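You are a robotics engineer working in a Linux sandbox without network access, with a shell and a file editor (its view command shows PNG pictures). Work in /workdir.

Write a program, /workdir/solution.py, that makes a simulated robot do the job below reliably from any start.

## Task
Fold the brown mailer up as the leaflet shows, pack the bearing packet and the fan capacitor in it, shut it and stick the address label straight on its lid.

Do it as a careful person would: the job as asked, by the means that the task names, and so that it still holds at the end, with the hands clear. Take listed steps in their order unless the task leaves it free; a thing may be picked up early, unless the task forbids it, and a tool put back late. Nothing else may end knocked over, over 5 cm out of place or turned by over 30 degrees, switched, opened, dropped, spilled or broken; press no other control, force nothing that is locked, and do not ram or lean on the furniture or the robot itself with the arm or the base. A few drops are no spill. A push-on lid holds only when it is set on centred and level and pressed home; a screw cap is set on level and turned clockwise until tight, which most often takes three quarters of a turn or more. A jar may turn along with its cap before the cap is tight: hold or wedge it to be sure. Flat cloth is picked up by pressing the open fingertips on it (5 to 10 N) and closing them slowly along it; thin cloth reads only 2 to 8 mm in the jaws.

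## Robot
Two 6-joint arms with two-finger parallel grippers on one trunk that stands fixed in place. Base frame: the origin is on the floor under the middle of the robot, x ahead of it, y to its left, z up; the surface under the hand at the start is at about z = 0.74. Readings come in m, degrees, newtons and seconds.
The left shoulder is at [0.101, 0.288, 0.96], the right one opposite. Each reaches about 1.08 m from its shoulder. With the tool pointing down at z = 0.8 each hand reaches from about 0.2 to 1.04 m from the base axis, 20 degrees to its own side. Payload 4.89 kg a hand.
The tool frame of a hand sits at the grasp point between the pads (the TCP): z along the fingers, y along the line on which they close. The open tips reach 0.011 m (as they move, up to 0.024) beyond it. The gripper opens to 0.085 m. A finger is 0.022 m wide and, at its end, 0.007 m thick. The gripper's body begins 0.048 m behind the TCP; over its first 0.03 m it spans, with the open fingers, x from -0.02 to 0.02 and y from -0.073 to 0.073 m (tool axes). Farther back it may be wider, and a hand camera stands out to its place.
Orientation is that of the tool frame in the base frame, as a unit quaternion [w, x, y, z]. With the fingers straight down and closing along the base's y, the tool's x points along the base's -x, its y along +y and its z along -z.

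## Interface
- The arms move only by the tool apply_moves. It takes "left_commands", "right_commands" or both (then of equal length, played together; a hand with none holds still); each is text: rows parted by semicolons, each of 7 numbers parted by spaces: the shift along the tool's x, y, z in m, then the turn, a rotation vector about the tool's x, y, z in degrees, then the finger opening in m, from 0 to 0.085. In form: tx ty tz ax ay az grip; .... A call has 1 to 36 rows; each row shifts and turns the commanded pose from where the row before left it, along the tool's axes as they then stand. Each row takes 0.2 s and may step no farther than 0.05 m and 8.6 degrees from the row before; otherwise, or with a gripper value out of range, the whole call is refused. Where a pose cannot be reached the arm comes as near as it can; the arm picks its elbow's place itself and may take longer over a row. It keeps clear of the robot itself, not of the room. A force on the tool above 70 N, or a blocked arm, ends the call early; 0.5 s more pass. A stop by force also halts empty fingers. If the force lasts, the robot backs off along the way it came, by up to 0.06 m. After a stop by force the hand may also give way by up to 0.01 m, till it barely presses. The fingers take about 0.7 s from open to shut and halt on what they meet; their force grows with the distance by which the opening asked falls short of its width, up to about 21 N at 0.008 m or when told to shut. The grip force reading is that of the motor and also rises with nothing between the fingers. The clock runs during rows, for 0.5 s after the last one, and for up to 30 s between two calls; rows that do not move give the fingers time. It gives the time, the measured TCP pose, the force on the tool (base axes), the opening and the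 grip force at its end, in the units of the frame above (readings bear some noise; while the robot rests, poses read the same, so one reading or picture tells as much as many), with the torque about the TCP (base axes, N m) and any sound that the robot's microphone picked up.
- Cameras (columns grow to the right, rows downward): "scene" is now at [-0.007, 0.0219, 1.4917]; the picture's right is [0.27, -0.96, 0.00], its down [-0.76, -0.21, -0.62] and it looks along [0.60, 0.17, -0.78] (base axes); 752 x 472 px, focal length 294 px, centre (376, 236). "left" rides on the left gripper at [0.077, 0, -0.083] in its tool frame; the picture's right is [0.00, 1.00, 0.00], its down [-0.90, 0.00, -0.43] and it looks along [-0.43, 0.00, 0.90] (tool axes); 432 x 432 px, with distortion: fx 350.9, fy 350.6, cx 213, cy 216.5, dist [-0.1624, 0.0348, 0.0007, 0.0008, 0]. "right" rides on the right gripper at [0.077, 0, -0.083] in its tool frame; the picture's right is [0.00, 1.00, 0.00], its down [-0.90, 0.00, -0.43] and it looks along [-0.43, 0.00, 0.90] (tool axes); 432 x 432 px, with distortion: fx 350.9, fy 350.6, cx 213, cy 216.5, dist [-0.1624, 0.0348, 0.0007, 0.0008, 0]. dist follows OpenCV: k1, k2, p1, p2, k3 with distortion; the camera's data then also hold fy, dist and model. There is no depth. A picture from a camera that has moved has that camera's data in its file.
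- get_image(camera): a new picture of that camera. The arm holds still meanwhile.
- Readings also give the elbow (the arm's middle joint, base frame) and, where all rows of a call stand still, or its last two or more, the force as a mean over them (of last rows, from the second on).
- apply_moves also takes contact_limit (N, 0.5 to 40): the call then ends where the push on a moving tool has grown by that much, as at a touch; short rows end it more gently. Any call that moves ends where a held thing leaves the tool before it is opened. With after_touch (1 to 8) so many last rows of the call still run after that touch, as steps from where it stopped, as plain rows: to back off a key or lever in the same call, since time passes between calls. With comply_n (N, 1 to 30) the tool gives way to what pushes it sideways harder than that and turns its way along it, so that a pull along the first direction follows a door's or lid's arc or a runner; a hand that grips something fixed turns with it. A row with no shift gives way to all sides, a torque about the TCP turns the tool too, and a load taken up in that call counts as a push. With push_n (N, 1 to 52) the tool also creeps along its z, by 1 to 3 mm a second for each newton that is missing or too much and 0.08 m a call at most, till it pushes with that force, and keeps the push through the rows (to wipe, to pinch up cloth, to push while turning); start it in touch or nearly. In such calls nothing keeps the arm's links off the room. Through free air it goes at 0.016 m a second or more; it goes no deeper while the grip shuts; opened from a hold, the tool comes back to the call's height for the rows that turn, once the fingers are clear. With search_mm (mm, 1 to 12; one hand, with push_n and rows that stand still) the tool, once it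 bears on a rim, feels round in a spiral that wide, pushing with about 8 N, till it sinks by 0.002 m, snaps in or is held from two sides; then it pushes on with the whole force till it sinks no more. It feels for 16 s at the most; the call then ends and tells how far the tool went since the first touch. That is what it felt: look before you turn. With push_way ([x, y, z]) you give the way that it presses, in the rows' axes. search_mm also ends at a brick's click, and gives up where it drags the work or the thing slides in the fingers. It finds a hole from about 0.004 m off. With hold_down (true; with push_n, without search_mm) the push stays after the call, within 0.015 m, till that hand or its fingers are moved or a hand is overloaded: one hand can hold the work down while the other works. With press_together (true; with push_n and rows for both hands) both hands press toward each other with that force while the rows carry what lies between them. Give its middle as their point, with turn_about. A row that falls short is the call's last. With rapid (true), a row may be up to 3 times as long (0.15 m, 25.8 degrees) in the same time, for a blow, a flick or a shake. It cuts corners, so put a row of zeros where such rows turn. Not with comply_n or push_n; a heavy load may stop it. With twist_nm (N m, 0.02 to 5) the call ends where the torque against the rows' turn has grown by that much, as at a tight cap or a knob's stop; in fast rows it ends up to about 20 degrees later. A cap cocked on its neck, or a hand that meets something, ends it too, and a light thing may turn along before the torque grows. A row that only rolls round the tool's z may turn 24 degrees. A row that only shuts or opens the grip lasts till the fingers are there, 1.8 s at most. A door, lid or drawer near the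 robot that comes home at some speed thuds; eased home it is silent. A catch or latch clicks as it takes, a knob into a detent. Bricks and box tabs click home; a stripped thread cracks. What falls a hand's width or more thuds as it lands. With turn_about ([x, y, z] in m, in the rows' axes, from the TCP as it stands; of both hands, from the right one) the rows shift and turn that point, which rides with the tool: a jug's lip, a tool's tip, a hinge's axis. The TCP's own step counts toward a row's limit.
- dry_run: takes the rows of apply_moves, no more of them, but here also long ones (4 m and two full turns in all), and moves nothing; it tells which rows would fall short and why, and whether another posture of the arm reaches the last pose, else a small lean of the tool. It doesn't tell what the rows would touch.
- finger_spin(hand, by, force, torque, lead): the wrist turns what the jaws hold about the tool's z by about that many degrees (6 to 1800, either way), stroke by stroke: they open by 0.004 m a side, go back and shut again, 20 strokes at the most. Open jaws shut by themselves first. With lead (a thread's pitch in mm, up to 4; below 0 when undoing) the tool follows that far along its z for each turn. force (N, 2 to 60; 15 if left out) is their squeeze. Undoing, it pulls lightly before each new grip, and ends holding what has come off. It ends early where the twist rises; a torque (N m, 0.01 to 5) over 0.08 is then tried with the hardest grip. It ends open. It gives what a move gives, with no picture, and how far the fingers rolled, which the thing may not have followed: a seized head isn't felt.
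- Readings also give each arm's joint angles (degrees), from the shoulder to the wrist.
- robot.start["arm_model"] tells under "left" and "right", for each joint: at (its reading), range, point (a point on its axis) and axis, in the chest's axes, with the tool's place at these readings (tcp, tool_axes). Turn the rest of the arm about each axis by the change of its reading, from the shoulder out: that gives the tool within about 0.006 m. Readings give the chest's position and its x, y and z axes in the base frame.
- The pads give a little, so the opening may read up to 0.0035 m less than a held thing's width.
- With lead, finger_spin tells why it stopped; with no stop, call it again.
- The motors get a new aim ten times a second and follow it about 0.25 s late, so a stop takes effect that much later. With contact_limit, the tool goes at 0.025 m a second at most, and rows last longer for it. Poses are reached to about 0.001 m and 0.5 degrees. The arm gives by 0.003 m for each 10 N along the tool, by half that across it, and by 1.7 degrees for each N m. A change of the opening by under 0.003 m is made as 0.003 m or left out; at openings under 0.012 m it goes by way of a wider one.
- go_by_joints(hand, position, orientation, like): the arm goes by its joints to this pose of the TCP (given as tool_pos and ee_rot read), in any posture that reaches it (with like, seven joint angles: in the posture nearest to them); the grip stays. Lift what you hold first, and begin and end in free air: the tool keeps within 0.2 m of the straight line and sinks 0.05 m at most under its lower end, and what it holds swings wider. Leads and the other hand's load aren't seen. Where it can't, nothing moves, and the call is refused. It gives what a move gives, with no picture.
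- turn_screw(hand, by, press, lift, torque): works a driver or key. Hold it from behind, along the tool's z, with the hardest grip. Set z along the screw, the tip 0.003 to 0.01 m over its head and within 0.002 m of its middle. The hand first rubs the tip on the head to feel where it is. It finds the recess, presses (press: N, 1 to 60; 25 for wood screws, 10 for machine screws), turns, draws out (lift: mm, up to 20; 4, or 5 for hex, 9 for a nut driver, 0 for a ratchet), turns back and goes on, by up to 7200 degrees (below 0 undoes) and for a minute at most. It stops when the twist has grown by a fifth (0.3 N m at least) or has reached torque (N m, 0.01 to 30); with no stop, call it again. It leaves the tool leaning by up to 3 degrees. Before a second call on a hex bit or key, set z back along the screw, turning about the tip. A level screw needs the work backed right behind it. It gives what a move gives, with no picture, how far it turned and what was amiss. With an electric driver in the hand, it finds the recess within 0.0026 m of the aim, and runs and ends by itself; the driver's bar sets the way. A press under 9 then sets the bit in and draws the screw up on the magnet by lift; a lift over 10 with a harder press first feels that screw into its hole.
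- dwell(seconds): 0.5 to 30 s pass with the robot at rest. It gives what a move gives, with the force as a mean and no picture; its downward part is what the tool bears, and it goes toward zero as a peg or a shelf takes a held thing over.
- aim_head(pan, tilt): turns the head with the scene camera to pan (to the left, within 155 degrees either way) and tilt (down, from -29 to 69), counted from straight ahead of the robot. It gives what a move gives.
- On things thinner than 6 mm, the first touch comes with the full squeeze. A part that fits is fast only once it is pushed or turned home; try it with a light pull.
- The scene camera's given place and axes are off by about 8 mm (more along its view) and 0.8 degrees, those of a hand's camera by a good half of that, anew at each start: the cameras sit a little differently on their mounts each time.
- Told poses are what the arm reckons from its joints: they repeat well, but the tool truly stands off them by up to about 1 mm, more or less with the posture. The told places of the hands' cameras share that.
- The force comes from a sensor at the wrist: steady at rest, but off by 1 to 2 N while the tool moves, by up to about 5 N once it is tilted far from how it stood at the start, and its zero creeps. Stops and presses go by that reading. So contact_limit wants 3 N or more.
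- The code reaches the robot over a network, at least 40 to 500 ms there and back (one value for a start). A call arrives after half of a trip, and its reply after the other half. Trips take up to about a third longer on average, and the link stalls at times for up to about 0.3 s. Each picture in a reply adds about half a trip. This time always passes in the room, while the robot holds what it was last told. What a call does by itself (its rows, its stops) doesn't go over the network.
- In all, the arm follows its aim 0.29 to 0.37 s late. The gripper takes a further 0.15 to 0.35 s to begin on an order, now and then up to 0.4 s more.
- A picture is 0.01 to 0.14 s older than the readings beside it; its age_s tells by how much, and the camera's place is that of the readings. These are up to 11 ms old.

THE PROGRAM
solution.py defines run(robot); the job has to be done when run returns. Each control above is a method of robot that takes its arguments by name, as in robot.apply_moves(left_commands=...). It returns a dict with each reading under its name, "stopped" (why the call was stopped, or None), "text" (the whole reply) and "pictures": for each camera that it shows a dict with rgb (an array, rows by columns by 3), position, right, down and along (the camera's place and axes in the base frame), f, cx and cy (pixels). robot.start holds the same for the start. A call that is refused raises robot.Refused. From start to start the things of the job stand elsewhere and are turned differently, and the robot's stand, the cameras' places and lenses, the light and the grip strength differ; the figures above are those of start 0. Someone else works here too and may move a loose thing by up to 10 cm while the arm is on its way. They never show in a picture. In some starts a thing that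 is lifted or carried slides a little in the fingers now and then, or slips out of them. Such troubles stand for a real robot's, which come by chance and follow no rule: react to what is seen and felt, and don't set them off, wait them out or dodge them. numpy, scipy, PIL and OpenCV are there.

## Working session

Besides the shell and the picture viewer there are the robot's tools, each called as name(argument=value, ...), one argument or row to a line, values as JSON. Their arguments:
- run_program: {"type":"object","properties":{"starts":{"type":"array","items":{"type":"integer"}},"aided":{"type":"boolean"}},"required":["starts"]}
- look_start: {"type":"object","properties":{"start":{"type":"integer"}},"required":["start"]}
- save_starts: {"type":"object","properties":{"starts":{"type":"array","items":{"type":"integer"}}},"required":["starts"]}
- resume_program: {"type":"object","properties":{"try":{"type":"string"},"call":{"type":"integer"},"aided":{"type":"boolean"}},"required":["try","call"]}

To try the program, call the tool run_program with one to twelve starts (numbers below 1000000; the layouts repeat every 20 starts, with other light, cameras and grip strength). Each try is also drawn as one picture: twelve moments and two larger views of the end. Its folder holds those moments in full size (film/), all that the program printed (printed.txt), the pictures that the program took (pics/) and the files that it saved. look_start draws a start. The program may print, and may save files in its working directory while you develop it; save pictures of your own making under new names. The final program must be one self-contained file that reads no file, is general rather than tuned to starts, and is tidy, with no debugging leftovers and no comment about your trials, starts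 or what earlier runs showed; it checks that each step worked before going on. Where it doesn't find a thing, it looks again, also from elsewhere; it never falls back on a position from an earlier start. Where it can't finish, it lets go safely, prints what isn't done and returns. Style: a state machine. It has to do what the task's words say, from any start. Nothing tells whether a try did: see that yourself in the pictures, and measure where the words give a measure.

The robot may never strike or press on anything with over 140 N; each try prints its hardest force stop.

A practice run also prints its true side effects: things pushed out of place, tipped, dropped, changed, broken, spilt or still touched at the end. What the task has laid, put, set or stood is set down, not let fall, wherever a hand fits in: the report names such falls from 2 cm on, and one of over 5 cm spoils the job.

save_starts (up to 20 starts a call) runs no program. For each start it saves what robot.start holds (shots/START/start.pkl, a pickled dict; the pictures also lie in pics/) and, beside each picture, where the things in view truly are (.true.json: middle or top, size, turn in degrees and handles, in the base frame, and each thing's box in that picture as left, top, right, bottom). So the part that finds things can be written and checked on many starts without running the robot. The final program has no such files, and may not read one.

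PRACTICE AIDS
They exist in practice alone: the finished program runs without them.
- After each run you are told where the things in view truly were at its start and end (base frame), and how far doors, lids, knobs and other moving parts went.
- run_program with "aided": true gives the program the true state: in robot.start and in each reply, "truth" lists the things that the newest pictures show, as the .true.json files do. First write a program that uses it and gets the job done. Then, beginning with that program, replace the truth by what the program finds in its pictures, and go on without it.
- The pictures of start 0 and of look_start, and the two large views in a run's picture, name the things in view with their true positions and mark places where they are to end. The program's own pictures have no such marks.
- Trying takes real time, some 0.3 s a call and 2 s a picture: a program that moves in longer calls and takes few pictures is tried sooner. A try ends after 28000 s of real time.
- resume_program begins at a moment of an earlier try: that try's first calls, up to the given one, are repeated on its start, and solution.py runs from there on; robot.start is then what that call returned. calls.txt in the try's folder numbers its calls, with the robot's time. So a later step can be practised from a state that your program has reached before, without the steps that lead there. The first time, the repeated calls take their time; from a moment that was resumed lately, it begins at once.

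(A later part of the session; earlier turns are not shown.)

run_program(
  starts=[181,192,186],
  aided=true,
)

```text
start 181: the program ran to its end; ended at 918 s after 431 calls; force stops 0; side effects: none; picture: runs/121_start181/film.png
truly, at the start (base frame, m): brown mailer middle [0.728, 0.023, 0.741], turned 26.0 degrees; bearing packet middle [0.544, 0.485, 0.749], turned 132.0 degrees; brown mailer inside top [0.727, 0.027, 0.743], turned 26.0 degrees; fan capacitor middle [0.737, 0.407, 0.749], turned -172.0 degrees; address label middle [0.585, -0.279, 0.81], turned -124.0 degrees; brown mailer left inner wall middle [0.55, -0.065, 0.741], turned to 0.0 degrees (shut 90.0, open 0.0); brown mailer left wall top middle [0.581, -0.05, 0.741], turned to 0.0 degrees (shut 90.0, open 0.0); brown mailer left front ear middle [0.659, -0.113, 0.741], turned to -0.0 degrees (shut 90.0, open 0.0); brown mailer left outer wall middle [0.612, -0.034, 0.741], turned to 0.0 degrees (shut 90.0, open 0.0); label feeder middle [0.63, -0.31, 0.792], turned -124.0 degrees; brown mailer left back ear middle [0.578, 0.051, 0.741], turned to 0.0 degrees (shut 90.0, open 0.0); brown mailer tuck flap middle [0.608, 0.267, 0.741], turned to -0.0 degrees (shut 90.0, open 0.0); brown mailer front wall middle [0.77, -0.06, 0.741], turned to 0.0 degrees (shut 90.0, open 0.0); brown mailer right lid wing middle [0.745, 0.239, 0.741], turned to 0.0 degrees (shut 90.0, open 0.0); brown mailer left lid wing middle [0.547, 0.141, 0.741], turned to 0.0 degrees (shut 90.0, open 0.0); brown mailer lid middle [0.647, 0.189, 0.741], turned to -0.0 degrees (shut 90.0, open 0.0)
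truly, at the end (base frame, m): address label middle [0.548, 0.067, 0.804], turned -90.0 degrees; label feeder middle [0.63, -0.31, 0.792], turned -124.0 degrees; brown mailer left wall top middle [0.551, 0.185, 0.805], turned to 82.5 degrees (shut 90.0, open 0.0); brown mailer left outer wall middle [0.551, 0.189, 0.773], turned to 89.6 degrees (shut 90.0, open 0.0); brown mailer left inner wall middle [0.551, 0.182, 0.774], turned to 96.9 degrees (shut 90.0, open 0.0); brown mailer left lid wing middle [0.552, 0.178, 0.779], turned to 89.0 degrees (shut 90.0, open 0.0)
truly, parts that move: brown mailer left inner wall turns from 90 (shut) to 0 (open) degrees: 0 at the start, 0 to 108.9 on the way, 96.9 at the end; brown mailer left wall top turns from 90 (shut) to 0 (open) degrees: 0 at the start, 0 to 97.6 on the way, 82.5 at the end; brown mailer left front ear turns from 90 (shut) to 0 (open) degrees: -0 at the start, -28.8 to 142.7 on the way, 89.5 at the end; brown mailer left outer wall turns from 90 (shut) to 0 (open) degrees: 0 at the start, 0 to 90.4 on the way, 89.6 at the end; brown mailer left back ear turns from 90 (shut) to 0 (open) degrees: 0 at the start, -33 to 143.8 on the way, 89.6 at the end; brown mailer tuck flap turns from 90 (shut) to 0 (open) degrees: -0 at the start, -0 to 107.2 on the way, 88.2 at the end; brown mailer front wall turns from 90 (shut) to 0 (open) degrees: 0 at the start, -0.7 to 147.2 on the way, 89.4 at the end; brown mailer right lid wing turns from 90 (shut) to 0 (open) degrees: 0 at the start, 0 to 96.3 on the way, 89 at the end

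start 192: the program ran to its end; ended at 918 s after 448 calls; force stops 0; side effects: none; picture: runs/121_start192/film.png
truly, at the start (base frame, m): brown mailer middle [0.654, 0.074, 0.741], turned 127.0 degrees; bearing packet middle [0.764, 0.315, 0.749], turned 51.0 degrees; brown mailer inside top [0.651, 0.072, 0.743], turned 127.0 degrees; fan capacitor middle [0.621, 0.412, 0.749], turned -149.0 degrees; address label middle [0.601, -0.286, 0.81], turned -82.0 degrees; brown mailer left lid wing middle [0.571, -0.125, 0.741], turned to 0.0 degrees (shut 90.0, open 0.0); brown mailer lid middle [0.506, -0.036, 0.741], turned to -0.0 degrees (shut 90.0, open 0.0); brown mailer left back ear middle [0.654, -0.079, 0.741], turned to 0.0 degrees (shut 90.0, open 0.0); brown mailer tuck flap middle [0.436, -0.089, 0.741], turned to -0.0 degrees (shut 90.0, open 0.0); label feeder middle [0.656, -0.278, 0.792], turned -82.0 degrees; brown mailer back wall middle [0.579, 0.018, 0.741], turned to -0.0 degrees (shut 90.0, open 0.0); brown mailer right inner wall middle [0.535, 0.234, 0.741], turned to 0.0 degrees (shut 90.0, open 0.0); brown mailer right front ear middle [0.655, 0.227, 0.741], turned to -0.0 degrees (shut 90.0, open 0.0); brown mailer right lid wing middle [0.44, 0.052, 0.741], turned to 0.0 degrees (shut 90.0, open 0.0); brown mailer right wall top middle [0.556, 0.206, 0.741], turned to 0.0 degrees (shut 90.0, open 0.0); brown mailer left outer wall middle [0.732, -0.03, 0.741], turned to 0.0 degrees (shut 90.0, open 0.0)
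truly, at the end (base frame, m): address label middle [0.554, 0.062, 0.804], turned -90.0 degrees; label feeder middle [0.656, -0.278, 0.792], turned -82.0 degrees; brown mailer left wall top middle [0.553, 0.18, 0.805], turned to 82.8 degrees (shut 90.0, open 0.0); brown mailer left outer wall middle [0.553, 0.183, 0.773], turned to 89.6 degrees (shut 90.0, open 0.0); brown mailer left inner wall middle [0.553, 0.176, 0.774], turned to 96.6 degrees (shut 90.0, open 0.0); brown mailer left lid wing middle [0.554, 0.172, 0.779], turned to 89.0 degrees (shut 90.0, open 0.0)
truly, parts that move: brown mailer left lid wing turns from 90 (shut) to 0 (open) degrees: 0 at the start, 0 to 92.5 on the way, 89 at the end; brown mailer lid turns from 90 (shut) to 0 (open) degrees: -0 at the start, -0 to 91.5 on the way, 91.5 at the end; brown mailer left back ear turns from 90 (shut) to 0 (open) degrees: 0 at the start, -33 to 143.8 on the way, 89.6 at the end; brown mailer tuck flap turns from 90 (shut) to 0 (open) degrees: -0 at the start, -0 to 108.9 on the way, 88.1 at the end; brown mailer back wall turns from 90 (shut) to 0 (open) degrees: -0 at the start, -0.5 to 149.4 on the way, 90.7 at the end; brown mailer right inner wall turns from 90 (shut) to 0 (open) degrees: 0 at the start, 0 to 101.5 on the way, 94.2 at the end; brown mailer right front ear turns from 90 (shut) to 0 (open) degrees: -0 at the start, -37.3 to 140.9 on the way, 89.5 at the end; brown mailer right lid wing turns from 90 (shut) to 0 (open) degrees: 0 at the start, 0 to 96.1 on the way, 89 at the end
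pack: the fan capacitor is not where it was

start 186: the program ran to its end; ended at 900 s after 423 calls; force stops 2, the hardest at 70 N; side effects: none; picture: runs/121_start186/film.png
truly, at the start (base frame, m): brown mailer middle [0.563, 0.084, 0.741], turned -29.0 degrees; bearing packet middle [0.451, 0.319, 0.749], turned -131.0 degrees; brown mailer inside top [0.565, 0.088, 0.743], turned -29.0 degrees; fan capacitor middle [0.552, 0.485, 0.749], turned 167.0 degrees; address label middle [0.51, -0.286, 0.81], turned -82.0 degrees; brown mailer left lid wing middle [0.557, 0.3, 0.741], turned to 0.0 degrees (shut 90.0, open 0.0); brown mailer left back ear middle [0.501, 0.224, 0.741], turned to 0.0 degrees (shut 90.0, open 0.0); brown mailer front wall middle [0.518, 0.003, 0.741], turned to 0.0 degrees (shut 90.0, open 0.0); brown mailer right front ear middle [0.626, -0.055, 0.741], turned to -0.0 degrees (shut 90.0, open 0.0); brown mailer lid middle [0.653, 0.245, 0.741], turned to -0.0 degrees (shut 90.0, open 0.0); brown mailer tuck flap middle [0.695, 0.322, 0.741], turned to -0.0 degrees (shut 90.0, open 0.0); brown mailer right outer wall middle [0.677, 0.021, 0.741], turned to 0.0 degrees (shut 90.0, open 0.0); brown mailer right wall top middle [0.707, 0.004, 0.741], turned to 0.0 degrees (shut 90.0, open 0.0); brown mailer back wall middle [0.608, 0.166, 0.741], turned to -0.0 degrees (shut 90.0, open 0.0); brown mailer left wall top middle [0.419, 0.164, 0.741], turned to 0.0 degrees (shut 90.0, open 0.0); brown mailer left inner wall middle [0.389, 0.181, 0.741], turned to 0.0 degrees (shut 90.0, open 0.0)
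truly, at the end (base frame, m): address label middle [0.547, 0.064, 0.804], turned -90.0 degrees; label feeder middle [0.565, -0.278, 0.792], turned -82.0 degrees; brown mailer left wall top middle [0.55, 0.182, 0.805], turned to 80.5 degrees (shut 90.0, open 0.0); brown mailer left outer wall middle [0.55, 0.185, 0.773], turned to 89.6 degrees (shut 90.0, open 0.0); brown mailer left inner wall middle [0.55, 0.178, 0.775], turned to 98.8 degrees (shut 90.0, open 0.0); brown mailer left lid wing middle [0.55, 0.174, 0.779], turned to 89.0 degrees (shut 90.0, open 0.0)
truly, parts that move: brown mailer left lid wing turns from 90 (shut) to 0 (open) degrees: 0 at the start, 0 to 93.1 on the way, 89 at the end; brown mailer left back ear turns from 90 (shut) to 0 (open) degrees: 0 at the start, -32.7 to 139.5 on the way, 89.6 at the end; brown mailer front wall turns from 90 (shut) to 0 (open) degrees: 0 at the start, -0.7 to 148.3 on the way, 89.4 at the end; brown mailer right front ear turns from 90 (shut) to 0 (open) degrees: -0 at the start, -33.7 to 145.3 on the way, 89.5 at the end; brown mailer lid turns from 90 (shut) to 0 (open) degrees: -0 at the start, -0.2 to 91.4 on the way, 91.4 at the end; brown mailer tuck flap turns from 90 (shut) to 0 (open) degrees: -0 at the start, -0 to 107.9 on the way, 88.2 at the end; brown mailer right outer wall turns from 90 (shut) to 0 (open) degrees: 0 at the start, -0.2 to 90.2 on the way, 89.6 at the end; brown mailer right wall top turns from 90 (shut) to 0 (open) degrees: 0 at the start, 0 to 99.1 on the way, 84.8 at the end
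```

```bash
cd /workdir && dev/mk clean && cmp solution.py dev/clean_119.py && echo restored; for d in runs/121_*; do echo "== $d"; grep -n "STOP" $d/log.txt | grep -v "left the tool\|contact\|touch" | cut -c1-250; done
```

```text
restored
== runs/121_start181
33:#27 [39] slide:1174 l:78.2,-163.1,0.8 F=0,-0,1 STOP stopped in row 11 (left hand): the force on the tool changed by as muc
34:#28 [42] slide:1174 r:-78.3,162.9,-0.4 F=-0,0,1 STOP stopped in row 12 (right hand): the force on the tool changed by as mu
56:#47 [71] slide:1174 l:78.0,162.9,0.5 F=0,-1,1 STOP stopped in row 12 (left hand): the force on the tool changed by as muc
57:#48 [74] slide:1174 r:-78.7,-163.0,-0.5 F=-1,1,1 STOP stopped in row 13 (right hand): the force on the tool changed by as mu
86:#74 [112] slide:1174 l:-78.2,163.2,0.5 F=1,-0,1 STOP stopped in row 10 (left hand): the force on the tool changed by as muc
87:#75 [116] slide:1174 r:77.6,-163.0,-0.5 F=-0,0,1 STOP stopped in row 12 (right hand): the force on the tool changed by as mu
105:#90 [137] slide:1174 l:78.1,163.2,0.6 F=1,0,0 STOP stopped in row 10 (left hand): the force on the tool changed by as muc
106:#91 [140] slide:1174 r:78.3,-162.6,-0.2 F=-1,-1,1 STOP stopped in row 11 (right hand): the force on the tool changed by as mu
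314:#277 [582] set_down:1644 l:29.2,22.0,11.1 F=0,0,0 w=52.0 STOP stopped in row 32 (left hand): the force on the tool changed by as muc | packet@566,126,12,180,0
344:#303 [634] set_down:1644 l:-25.3,-21.9,10.8 F=0,0,1 w=56.5 STOP stopped in row 32 (left hand): the force on the tool changed by as muc | capacitor@515,83,13,-90,0
406:#355 [753] press_lid:1762 r:-17.9,-39.7,66.5 F=-1,-0,5 STOP stopped in row 14 (right hand): the force on the tool changed by as mu | tuck=89 wR=89 wL=89 lid=91
432:#375 [806] lay_label:1839 l:25.7,-20.8,69.4 F=1,0,2 STOP stopped in row 14 (left hand): the force on the tool changed by as muc | label@550,67,75,-90,11
449:#389 [840] press_label:1875 l:33.3,-21.7,66.6 F=1,0,1 w=10.0 STOP stopped in row 9 (left hand): the force on the tool changed by as much
452:#392 [846] press_label:1875 l:15.9,-21.7,65.8 F=1,0,0 w=10.0 STOP stopped in row 10 (left hand): the force on the tool changed by as muc
455:#395 [852] press_label:1875 l:-2.2,-21.6,65.0 F=1,0,0 w=10.0 STOP stopped in row 11 (left hand): the force on the tool changed by as muc
458:#398 [858] press_label:1875 l:-20.8,-21.2,64.4 F=1,0,1 w=10.0 STOP stopped in row 12 (left hand): the force on the tool changed by as muc
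461:#401 [864] press_label:1875 l:-38.4,-21.0,63.5 F=1,0,1 w=10.0 STOP stopped in row 11 (left hand): the force on the tool changed by as muc
464:#404 [870] press_label:1875 l:34.2,-21.1,66.4 F=1,0,1 w=42.0 STOP stopped in row 10 (left hand): the force on the tool changed by as muc
467:#407 [876] press_label:1875 l:15.5,-22.2,65.7 F=1,0,1 w=42.0 STOP stopped in row 10 (left hand): the force on the tool changed by as muc
470:#410 [882] press_label:1875 l:-1.9,-21.2,65.1 F=1,0,0 w=42.0 STOP stopped in row 10 (left hand): the force on the tool changed by as muc
473:#413 [888] press_label:1875 l:-20.6,-21.3,64.3 F=1,0,0 w=42.0 STOP stopped in row 11 (left hand): the force on the tool changed by as muc
476:#416 [894] press_label:1875 l:-38.4,-21.6,63.7 F=1,0,1 w=42.0 STOP stopped in row 12 (left hand): the force on the tool changed by as muc
== runs/121_start186
40:#33 [60] set_down:1644 l:342.0,326.8,8.9 F=-0,1,-0 w=52.1 STOP stopped in row 32 (left hand): the force on the tool changed by as muc | packet@443,541,9,-91,0
55:#45 [77] slide:1174 l:78.5,162.8,0.1 F=0,-0,1 STOP stopped in row 11 (left hand): the force on the tool changed by as muc
56:#46 [79] slide:1174 r:-78.3,-163.2,-0.3 F=1,-1,0 STOP stopped in row 11 (right hand): the force on the tool changed by as mu
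63:#53 [89] slide:1184 l:81.8,158.9,-0.0 F=0,1,1 r:-79.5,-154.6,-0.0 F=1,-1,-1 STOP stopped in row 3 (left hand): the force on the tool passed its limit a | mailer@507,90,2,-56,0
66:#56 [93] slide:1184 l:81.3,157.5,-0.1 F=1,0,0 r:-79.5,-156.6,-0.1 F=0,-1,-1 STOP stopped in row 3 (left hand): the force on the tool passed its limit a | mailer@491,98,2,-68,0
84:#71 [115] slide:1174 l:78.5,163.2,-0.2 F=0,0,1 STOP stopped in row 12 (left hand): the force on the tool changed by as muc
85:#72 [118] slide:1174 r:78.4,-163.3,-0.2 F=1,1,-0 STOP stopped in row 13 (right hand): the force on the tool changed by as mu
298:#263 [566] set_down:1644 l:29.4,22.1,10.8 F=-0,-0,-0 w=52.1 STOP stopped in row 32 (left hand): the force on the tool changed by as muc | packet@466,135,12,-90,0
328:#289 [617] set_down:1644 l:-25.1,-22.3,11.7 F=1,0,1 w=56.1 STOP stopped in row 30 (left hand): the force on the tool changed by as muc | capacitor@417,90,13,-90,0
391:#342 [735] press_lid:1762 r:-17.3,-40.1,66.4 F=1,0,3 STOP stopped in row 14 (right hand): the force on the tool changed by as mu | lid=91 tuck=89 Li=99
422:#367 [789] lay_label:1839 l:24.8,-21.1,68.5 F=1,0,3 STOP stopped in row 14 (left hand): the force on the tool changed by as muc | label@549,64,75,-90,13
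439:#381 [822] press_label:1875 l:34.5,-21.7,65.6 F=0,1,1 w=9.9 STOP stopped in row 10 (left hand): the force on the tool changed by as muc
442:#384 [828] press_label:1875 l:16.9,-22.3,64.9 F=-0,1,2 w=9.9 STOP stopped in row 10 (left hand): the force on the tool changed by as muc
445:#387 [834] press_label:1875 l:-1.6,-21.7,64.5 F=0,1,1 w=9.9 STOP stopped in row 11 (left hand): the force on the tool changed by as muc
448:#390 [840] press_label:1875 l:-19.6,-22.3,63.5 F=0,1,1 w=9.9 STOP stopped in row 11 (left hand): the force on the tool changed by as muc
451:#393 [846] press_label:1875 l:-37.8,-22.2,62.8 F=-0,1,1 w=9.9 STOP stopped in row 13 (left hand): the force on the tool changed by as muc
454:#396 [852] press_label:1875 l:35.2,-22.5,65.8 F=0,1,2 w=41.9 STOP stopped in row 10 (left hand): the force on the tool changed by as muc
457:#399 [858] press_label:1875 l:16.7,-21.4,65.3 F=-0,1,1 w=41.9 STOP stopped in row 10 (left hand): the force on the tool changed by as muc
460:#402 [864] press_label:1875 l:-1.3,-22.7,64.3 F=0,1,1 w=41.9 STOP stopped in row 12 (left hand): the force on the tool changed by as muc
463:#405 [870] press_label:1875 l:-19.5,-21.8,63.7 F=0,1,1 w=41.9 STOP stopped in row 12 (left hand): the force on the tool changed by as muc
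466:#408 [876] press_label:1875 l:-37.2,-22.4,63.2 F=0,1,1 w=41.9 STOP stopped in row 12 (left hand): the force on the tool changed by as muc
== runs/121_start192
33:#27 [38] slide:1174 l:-78.4,-162.9,-0.5 F=-1,0,-1 STOP stopped in row 12 (left hand): the force on the tool changed by as muc
34:#28 [41] slide:1174 r:77.8,163.5,-0.1 F=0,-0,1 STOP stopped in row 12 (right hand): the force on the tool changed by as mu
60:#51 [74] slide:1174 l:-77.4,163.2,-0.6 F=-1,-0,0 STOP stopped in row 11 (left hand): the force on the tool changed by as muc
61:#52 [76] slide:1174 r:78.4,-162.7,-0.2 F=0,0,1 STOP stopped in row 11 (right hand): the force on the tool changed by as mu
91:#79 [113] slide:1174 l:77.5,163.0,-0.5 F=1,0,0 STOP stopped in row 10 (left hand): the force on the tool changed by as muc
92:#80 [116] slide:1174 r:77.8,-162.9,-0.3 F=0,0,1 STOP stopped in row 11 (right hand): the force on the tool changed by as mu
302:#268 [549] set_down:1644 l:29.5,22.7,10.7 F=-0,-0,-1 w=52.0 STOP stopped in row 32 (left hand): the force on the tool changed by as muc | packet@517,127,12,90,0
364:#318 [637] set_down:1644 l:-26.5,-21.8,11.8 F=0,0,-0 w=56.4 STOP stopped in row 30 (left hand): the force on the tool changed by as muc | capacitor@465,82,13,-91,0
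428:#372 [756] press_lid:1762 r:-16.4,-39.9,66.8 F=-1,1,3 STOP stopped in row 16 (right hand): the force on the tool changed by as mu | lid=91 tuck=89
454:#392 [809] lay_label:1839 l:25.3,-20.6,68.3 F=1,2,2 STOP stopped in row 15 (left hand): the force on the tool changed by as muc | label@555,62,75,-90,11
471:#406 [843] press_label:1875 l:37.8,-20.9,65.2 F=0,0,1 w=9.5 STOP stopped in row 11 (left hand): the force on the tool changed by as muc
474:#409 [849] press_label:1875 l:18.8,-21.6,64.8 F=-0,1,0 w=9.5 STOP stopped in row 9 (left hand): the force on the tool changed by as much
477:#412 [854] press_label:1875 l:1.4,-21.2,64.1 F=-0,0,-0 w=9.5 STOP stopped in row 10 (left hand): the force on the tool changed by as muc
480:#415 [860] press_label:1875 l:-16.0,-21.9,63.5 F=0,0,0 w=9.5 STOP stopped in row 12 (left hand): the force on the tool changed by as muc
483:#418 [866] press_label:1875 l:-33.9,-22.1,62.8 F=1,0,-0 w=9.5 STOP stopped in row 11 (left hand): the force on the tool changed by as muc
486:#421 [871] press_label:1875 l:37.4,-21.2,65.5 F=-1,-0,0 w=42.8 STOP stopped in row 10 (left hand): the force on the tool changed by as muc
489:#424 [877] press_label:1875 l:19.3,-21.0,65.1 F=-0,0,0 w=42.8 STOP stopped in row 11 (left hand): the force on the tool changed by as muc
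492:#427 [883] press_label:1875 l:1.7,-20.7,64.5 F=-0,1,1 w=42.3 STOP stopped in row 12 (left hand): the force on the tool changed by as muc
495:#430 [889] press_label:1875 l:-16.8,-21.5,63.5 F=0,-0,1 w=42.8 STOP stopped in row 11 (left hand): the force on the tool changed by as muc
498:#433 [895] press_label:1875 l:-34.9,-21.8,62.7 F=-0,1,0 w=42.3 STOP stopped in row 12 (left hand): the force on the tool changed by as muc
```

```bash
cd /workdir && sed -n 52,72p runs/121_start186/log.txt | cut -c1-230; grep -n "passed its limit" -A0 runs/121_start186/texts.txt | grep -v "#" | cut -c1-500; sed -n 1128,1215p solution.py
```

```text
#43 [71] slide:1170 pic right
   SEEN agree=0.62 depth=208.8 y=83 yaw=60.3 err -1.6,-1.1,-0.7 
#44 [74] slide:1171 l:78.5,162.8,8.4 F=0,-0,0 r:-78.1,-162.9,8.3 F=1,0,-1
#45 [77] slide:1174 l:78.5,162.8,0.1 F=0,-0,1 STOP stopped in row 11 (left hand): the force on the tool changed by as muc
#46 [79] slide:1174 r:-78.3,-163.2,-0.3 F=1,-1,0 STOP stopped in row 11 (right hand): the force on the tool changed by as mu
#47 [81] slide:1184 l:74.4,159.3,-0.1 F=1,2,4 r:-74.0,-159.5,-0.1 F=-1,-3,2
#48 [82] slide:1184 l:74.3,159.2,-0.1 F=3,2,4 r:-73.0,-159.4,-0.2 F=-2,-0,3
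#49 [83] slide:1184 l:90.9,157.1,-0.2 F=1,3,5 r:-89.9,-144.8,-0.2 F=1,-3,1 | mailer@557,87,2,-34,0
#50 [85] slide:1184 l:83.7,166.3,-0.2 F=-0,0,3 r:-97.2,-136.0,-0.1 F=1,-4,1 | mailer@543,92,2,-40,0
#51 [86] slide:1184 l:74.5,158.5,-0.1 F=1,3,4 r:-106.5,-143.5,-0.2 F=3,-3,2 | mailer@526,84,2,-47,0
#52 [88] slide:1184 l:82.2,164.5,-0.2 F=0,0,3 r:-99.5,-137.2,-0.1 F=2,-5,2 | mailer@511,88,2,-52,0
#53 [89] slide:1184 l:81.8,158.9,-0.0 F=0,1,1 r:-79.5,-154.6,-0.0 F=1,-1,-1 STOP stopped in row 3 (left hand): the force on the tool passed its limit a | mailer@507,90,2,-56,0
#54 [90] slide:1184 l:90.1,155.9,-0.0 F=-0,1,0 r:-88.7,-146.1,-0.3 F=1,-2,2 | mailer@507,91,2,-58,0
#55 [92] slide:1184 l:79.5,162.0,-0.2 F=-1,1,3 r:-99.5,-140.2,-0.6 F=1,-4,1 | mailer@493,96,2,-64,0
#56 [93] slide:1184 l:81.3,157.5,-0.1 F=1,0,0 r:-79.5,-156.6,-0.1 F=0,-1,-1 STOP stopped in row 3 (left hand): the force on the tool passed its limit a | mailer@491,98,2,-68,0
#57 [94] slide:1184 l:90.1,156.0,-0.0 F=0,1,0 r:-88.4,-145.3,-0.0 F=1,-3,2 | mailer@489,101,1,-71,0
#58 [96] slide:1184 l:91.2,155.9,-0.3 F=-1,2,4 r:-88.6,-144.8,-0.2 F=2,-3,2 | mailer@488,107,2,-77,0
#59 [97] slide:1184 l:90.0,156.4,-0.2 F=-3,2,5 r:-88.8,-145.1,-0.2 F=2,-3,2 | mailer@486,113,1,-83,0
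#60 [99] slide:1184 l:78.8,158.0,-0.2 F=-2,3,4 r:-100.7,-142.6,-0.2 F=2,-2,2 | mailer@475,119,2,-89,0
#61 [100] slide:1190 l:74.2,158.6,58.6 F=-0,0,0 r:-72.9,-158.3,58.5 F=1,-0,-2
STATE bring_to_edge call 61
--
725:stopped in row 3 (left hand): the force on the tool passed its limit at 70 N (the readings are from after the stop); the commanded pose is now the measured one
--
--
798:stopped in row 3 (left hand): the force on the tool passed its limit at 70 N (the readings are from after the stop); the commanded pose is now the measured one
        return 28.5 - 4 * min(self.troubles["fold_side_wall"], 2)

    # ------------------------------------------------------------ states: sliding the blank to the edge

    def bring_to_edge(self):
        """Slides the blank, a stroke at a time, till it juts over the edge with its lid away from it."""
        site = self.site = self.survey_site()
        u, v, yaw = self.table.place_of(self.mailer)
        pushable = abs(yaw) < 15 and CORNER[1] * abs(sin(yaw)) - 4 < u - OVERHANG_DEPTH < 115
        handy = [name for name, state in site.goods.items()
                 if self.stretch(state) < EASY_REACH and not self.is_on_blank(state)]
        roomy = len(handy) == len(site.goods) and folding_room(site, handy, vec(v))[0] > 0
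        if pushable and roomy and abs(self.mailer["y"] - 40) < 195:
            goal = np.linspace((u, v, yaw), (OVERHANG_DEPTH - PLAY, v, 0), 12)
            self.slide(PUSH, [self.table.state(*place) for place in goal])
            return "inspect"
        for count in range(len(handy), -1, -1):
            for staying in itertools.combinations(handy, count):
                strokes = plan_slide(site, self.mailer, staying, self.shoulders)
                if strokes and count < len(site.goods):
                    self.park(min(site.goods.keys() - staying, key=lambda name: site.goods[name]["x"]), site, strokes)
                elif strokes:
                    self.slide(*strokes[0])
                if strokes:
                    return "bring_to_edge"
        raise Trouble("there is no room to turn the blank")

    def is_on_blank(self, state):
        place = tuple(self.frame.place_of(state)[:2])
        return any(cv2.pointPolygonTest(np.float32(panel.outline), place, True) > -28
                   for panel in MAILER.panels.values())

    def slide(self, cage, states):
        """Sets the fingertips into two corners of the blank and leads it through these states."""
        arms = self.arms
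        axes = lean(yaw=0 if abs(cage.easy) < 90 else 180)

        def fingers(state, side, height, gap=0.0, rows=1):
            corner = cage.corners[side]
            return tip(Frame.of(state), corner + gap * np.sign(corner) + height * UP, axes, rows=rows)

        self.go_over({side: fingers(self.mailer, side, 50, 4) for side in SIDES}, slack=6)
        self.confirm_mailer()
        arms.travel({side: [fingers(self.mailer, side, 8, 4, 3)] for side in SIDES})
        for side in SIDES:
            over_table = self.table.local(arms.point(side))[0] > 0
            if not (over_table and arms.touch(side, fingers(self.mailer, side, -4, 4), 3)):
                arms.move({side: [fingers(self.mailer, side, 0, 4, 3)]})
        way, stops, stop = [dict(self.mailer), *states], 0, ""
        while way and stops < 25:
            heights = {side: arms.point(side)[2] - fingers(way[0], side, 0).point[2] for side in SIDES}
            if max(heights.values()) > CARD - 1:
                break
            # A fingertip has to bear on the table, or it rides up on the card. One that snags is eased for a step.
            press = {side: -0.4 if HAND[side] in stop else 1.0 for side in SIDES}
            try:
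                arms.move({side: [fingers(way[0], side, max(heights[side], -1) - press[side], rows=2)]
                           for side in SIDES}, step=10)
                self.mailer.update(way.pop(0))
                stop = ""
            except Trouble as trouble:
                stops, stop = stops + 1, str(trouble)
        arms.rise(SIDES, 60)

    def park(self, name, site, strokes):
        side = self.nearest_hand(site.goods[name])
        place = plan_parking(site, name, strokes, self.shoulders[side])
        self.look_closely(side, name)
        self.pick(side, name)
        self.put_on_table(side, name, Frame.of(self.table.state(*place)))

    def nearest_hand(self, state):
        return LEFT if state["y"] > 0 else RIGHT

    # ------------------------------------------------------------ states: folding the tray

    def hold(self, side, u, v, axes, force=30, start=110):
        """Pins the card to the table with a fingertip."""
        touch = vec(u, v, CARD - 1 + tip_radius(axes, UP))
        self.arms.travel({side: [tip(self.frame, vec(u, v, start), axes), tip(self.frame, touch + 12 * UP, axes)]})
        self.arms.travel({side: [tip(self.frame, touch, axes, rows=4)]})
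        self.arms.bear_down(side, force)

    def fold_back_wall(self):
        """Tips the blank over the edge to get a finger under the lid, then overbends the back wall."""
        arms, frame, edge = self.arms, self.frame, -self.depth
        tipping, pressing = lean(-12, 0, 90), lean(10, 10, -110)
```

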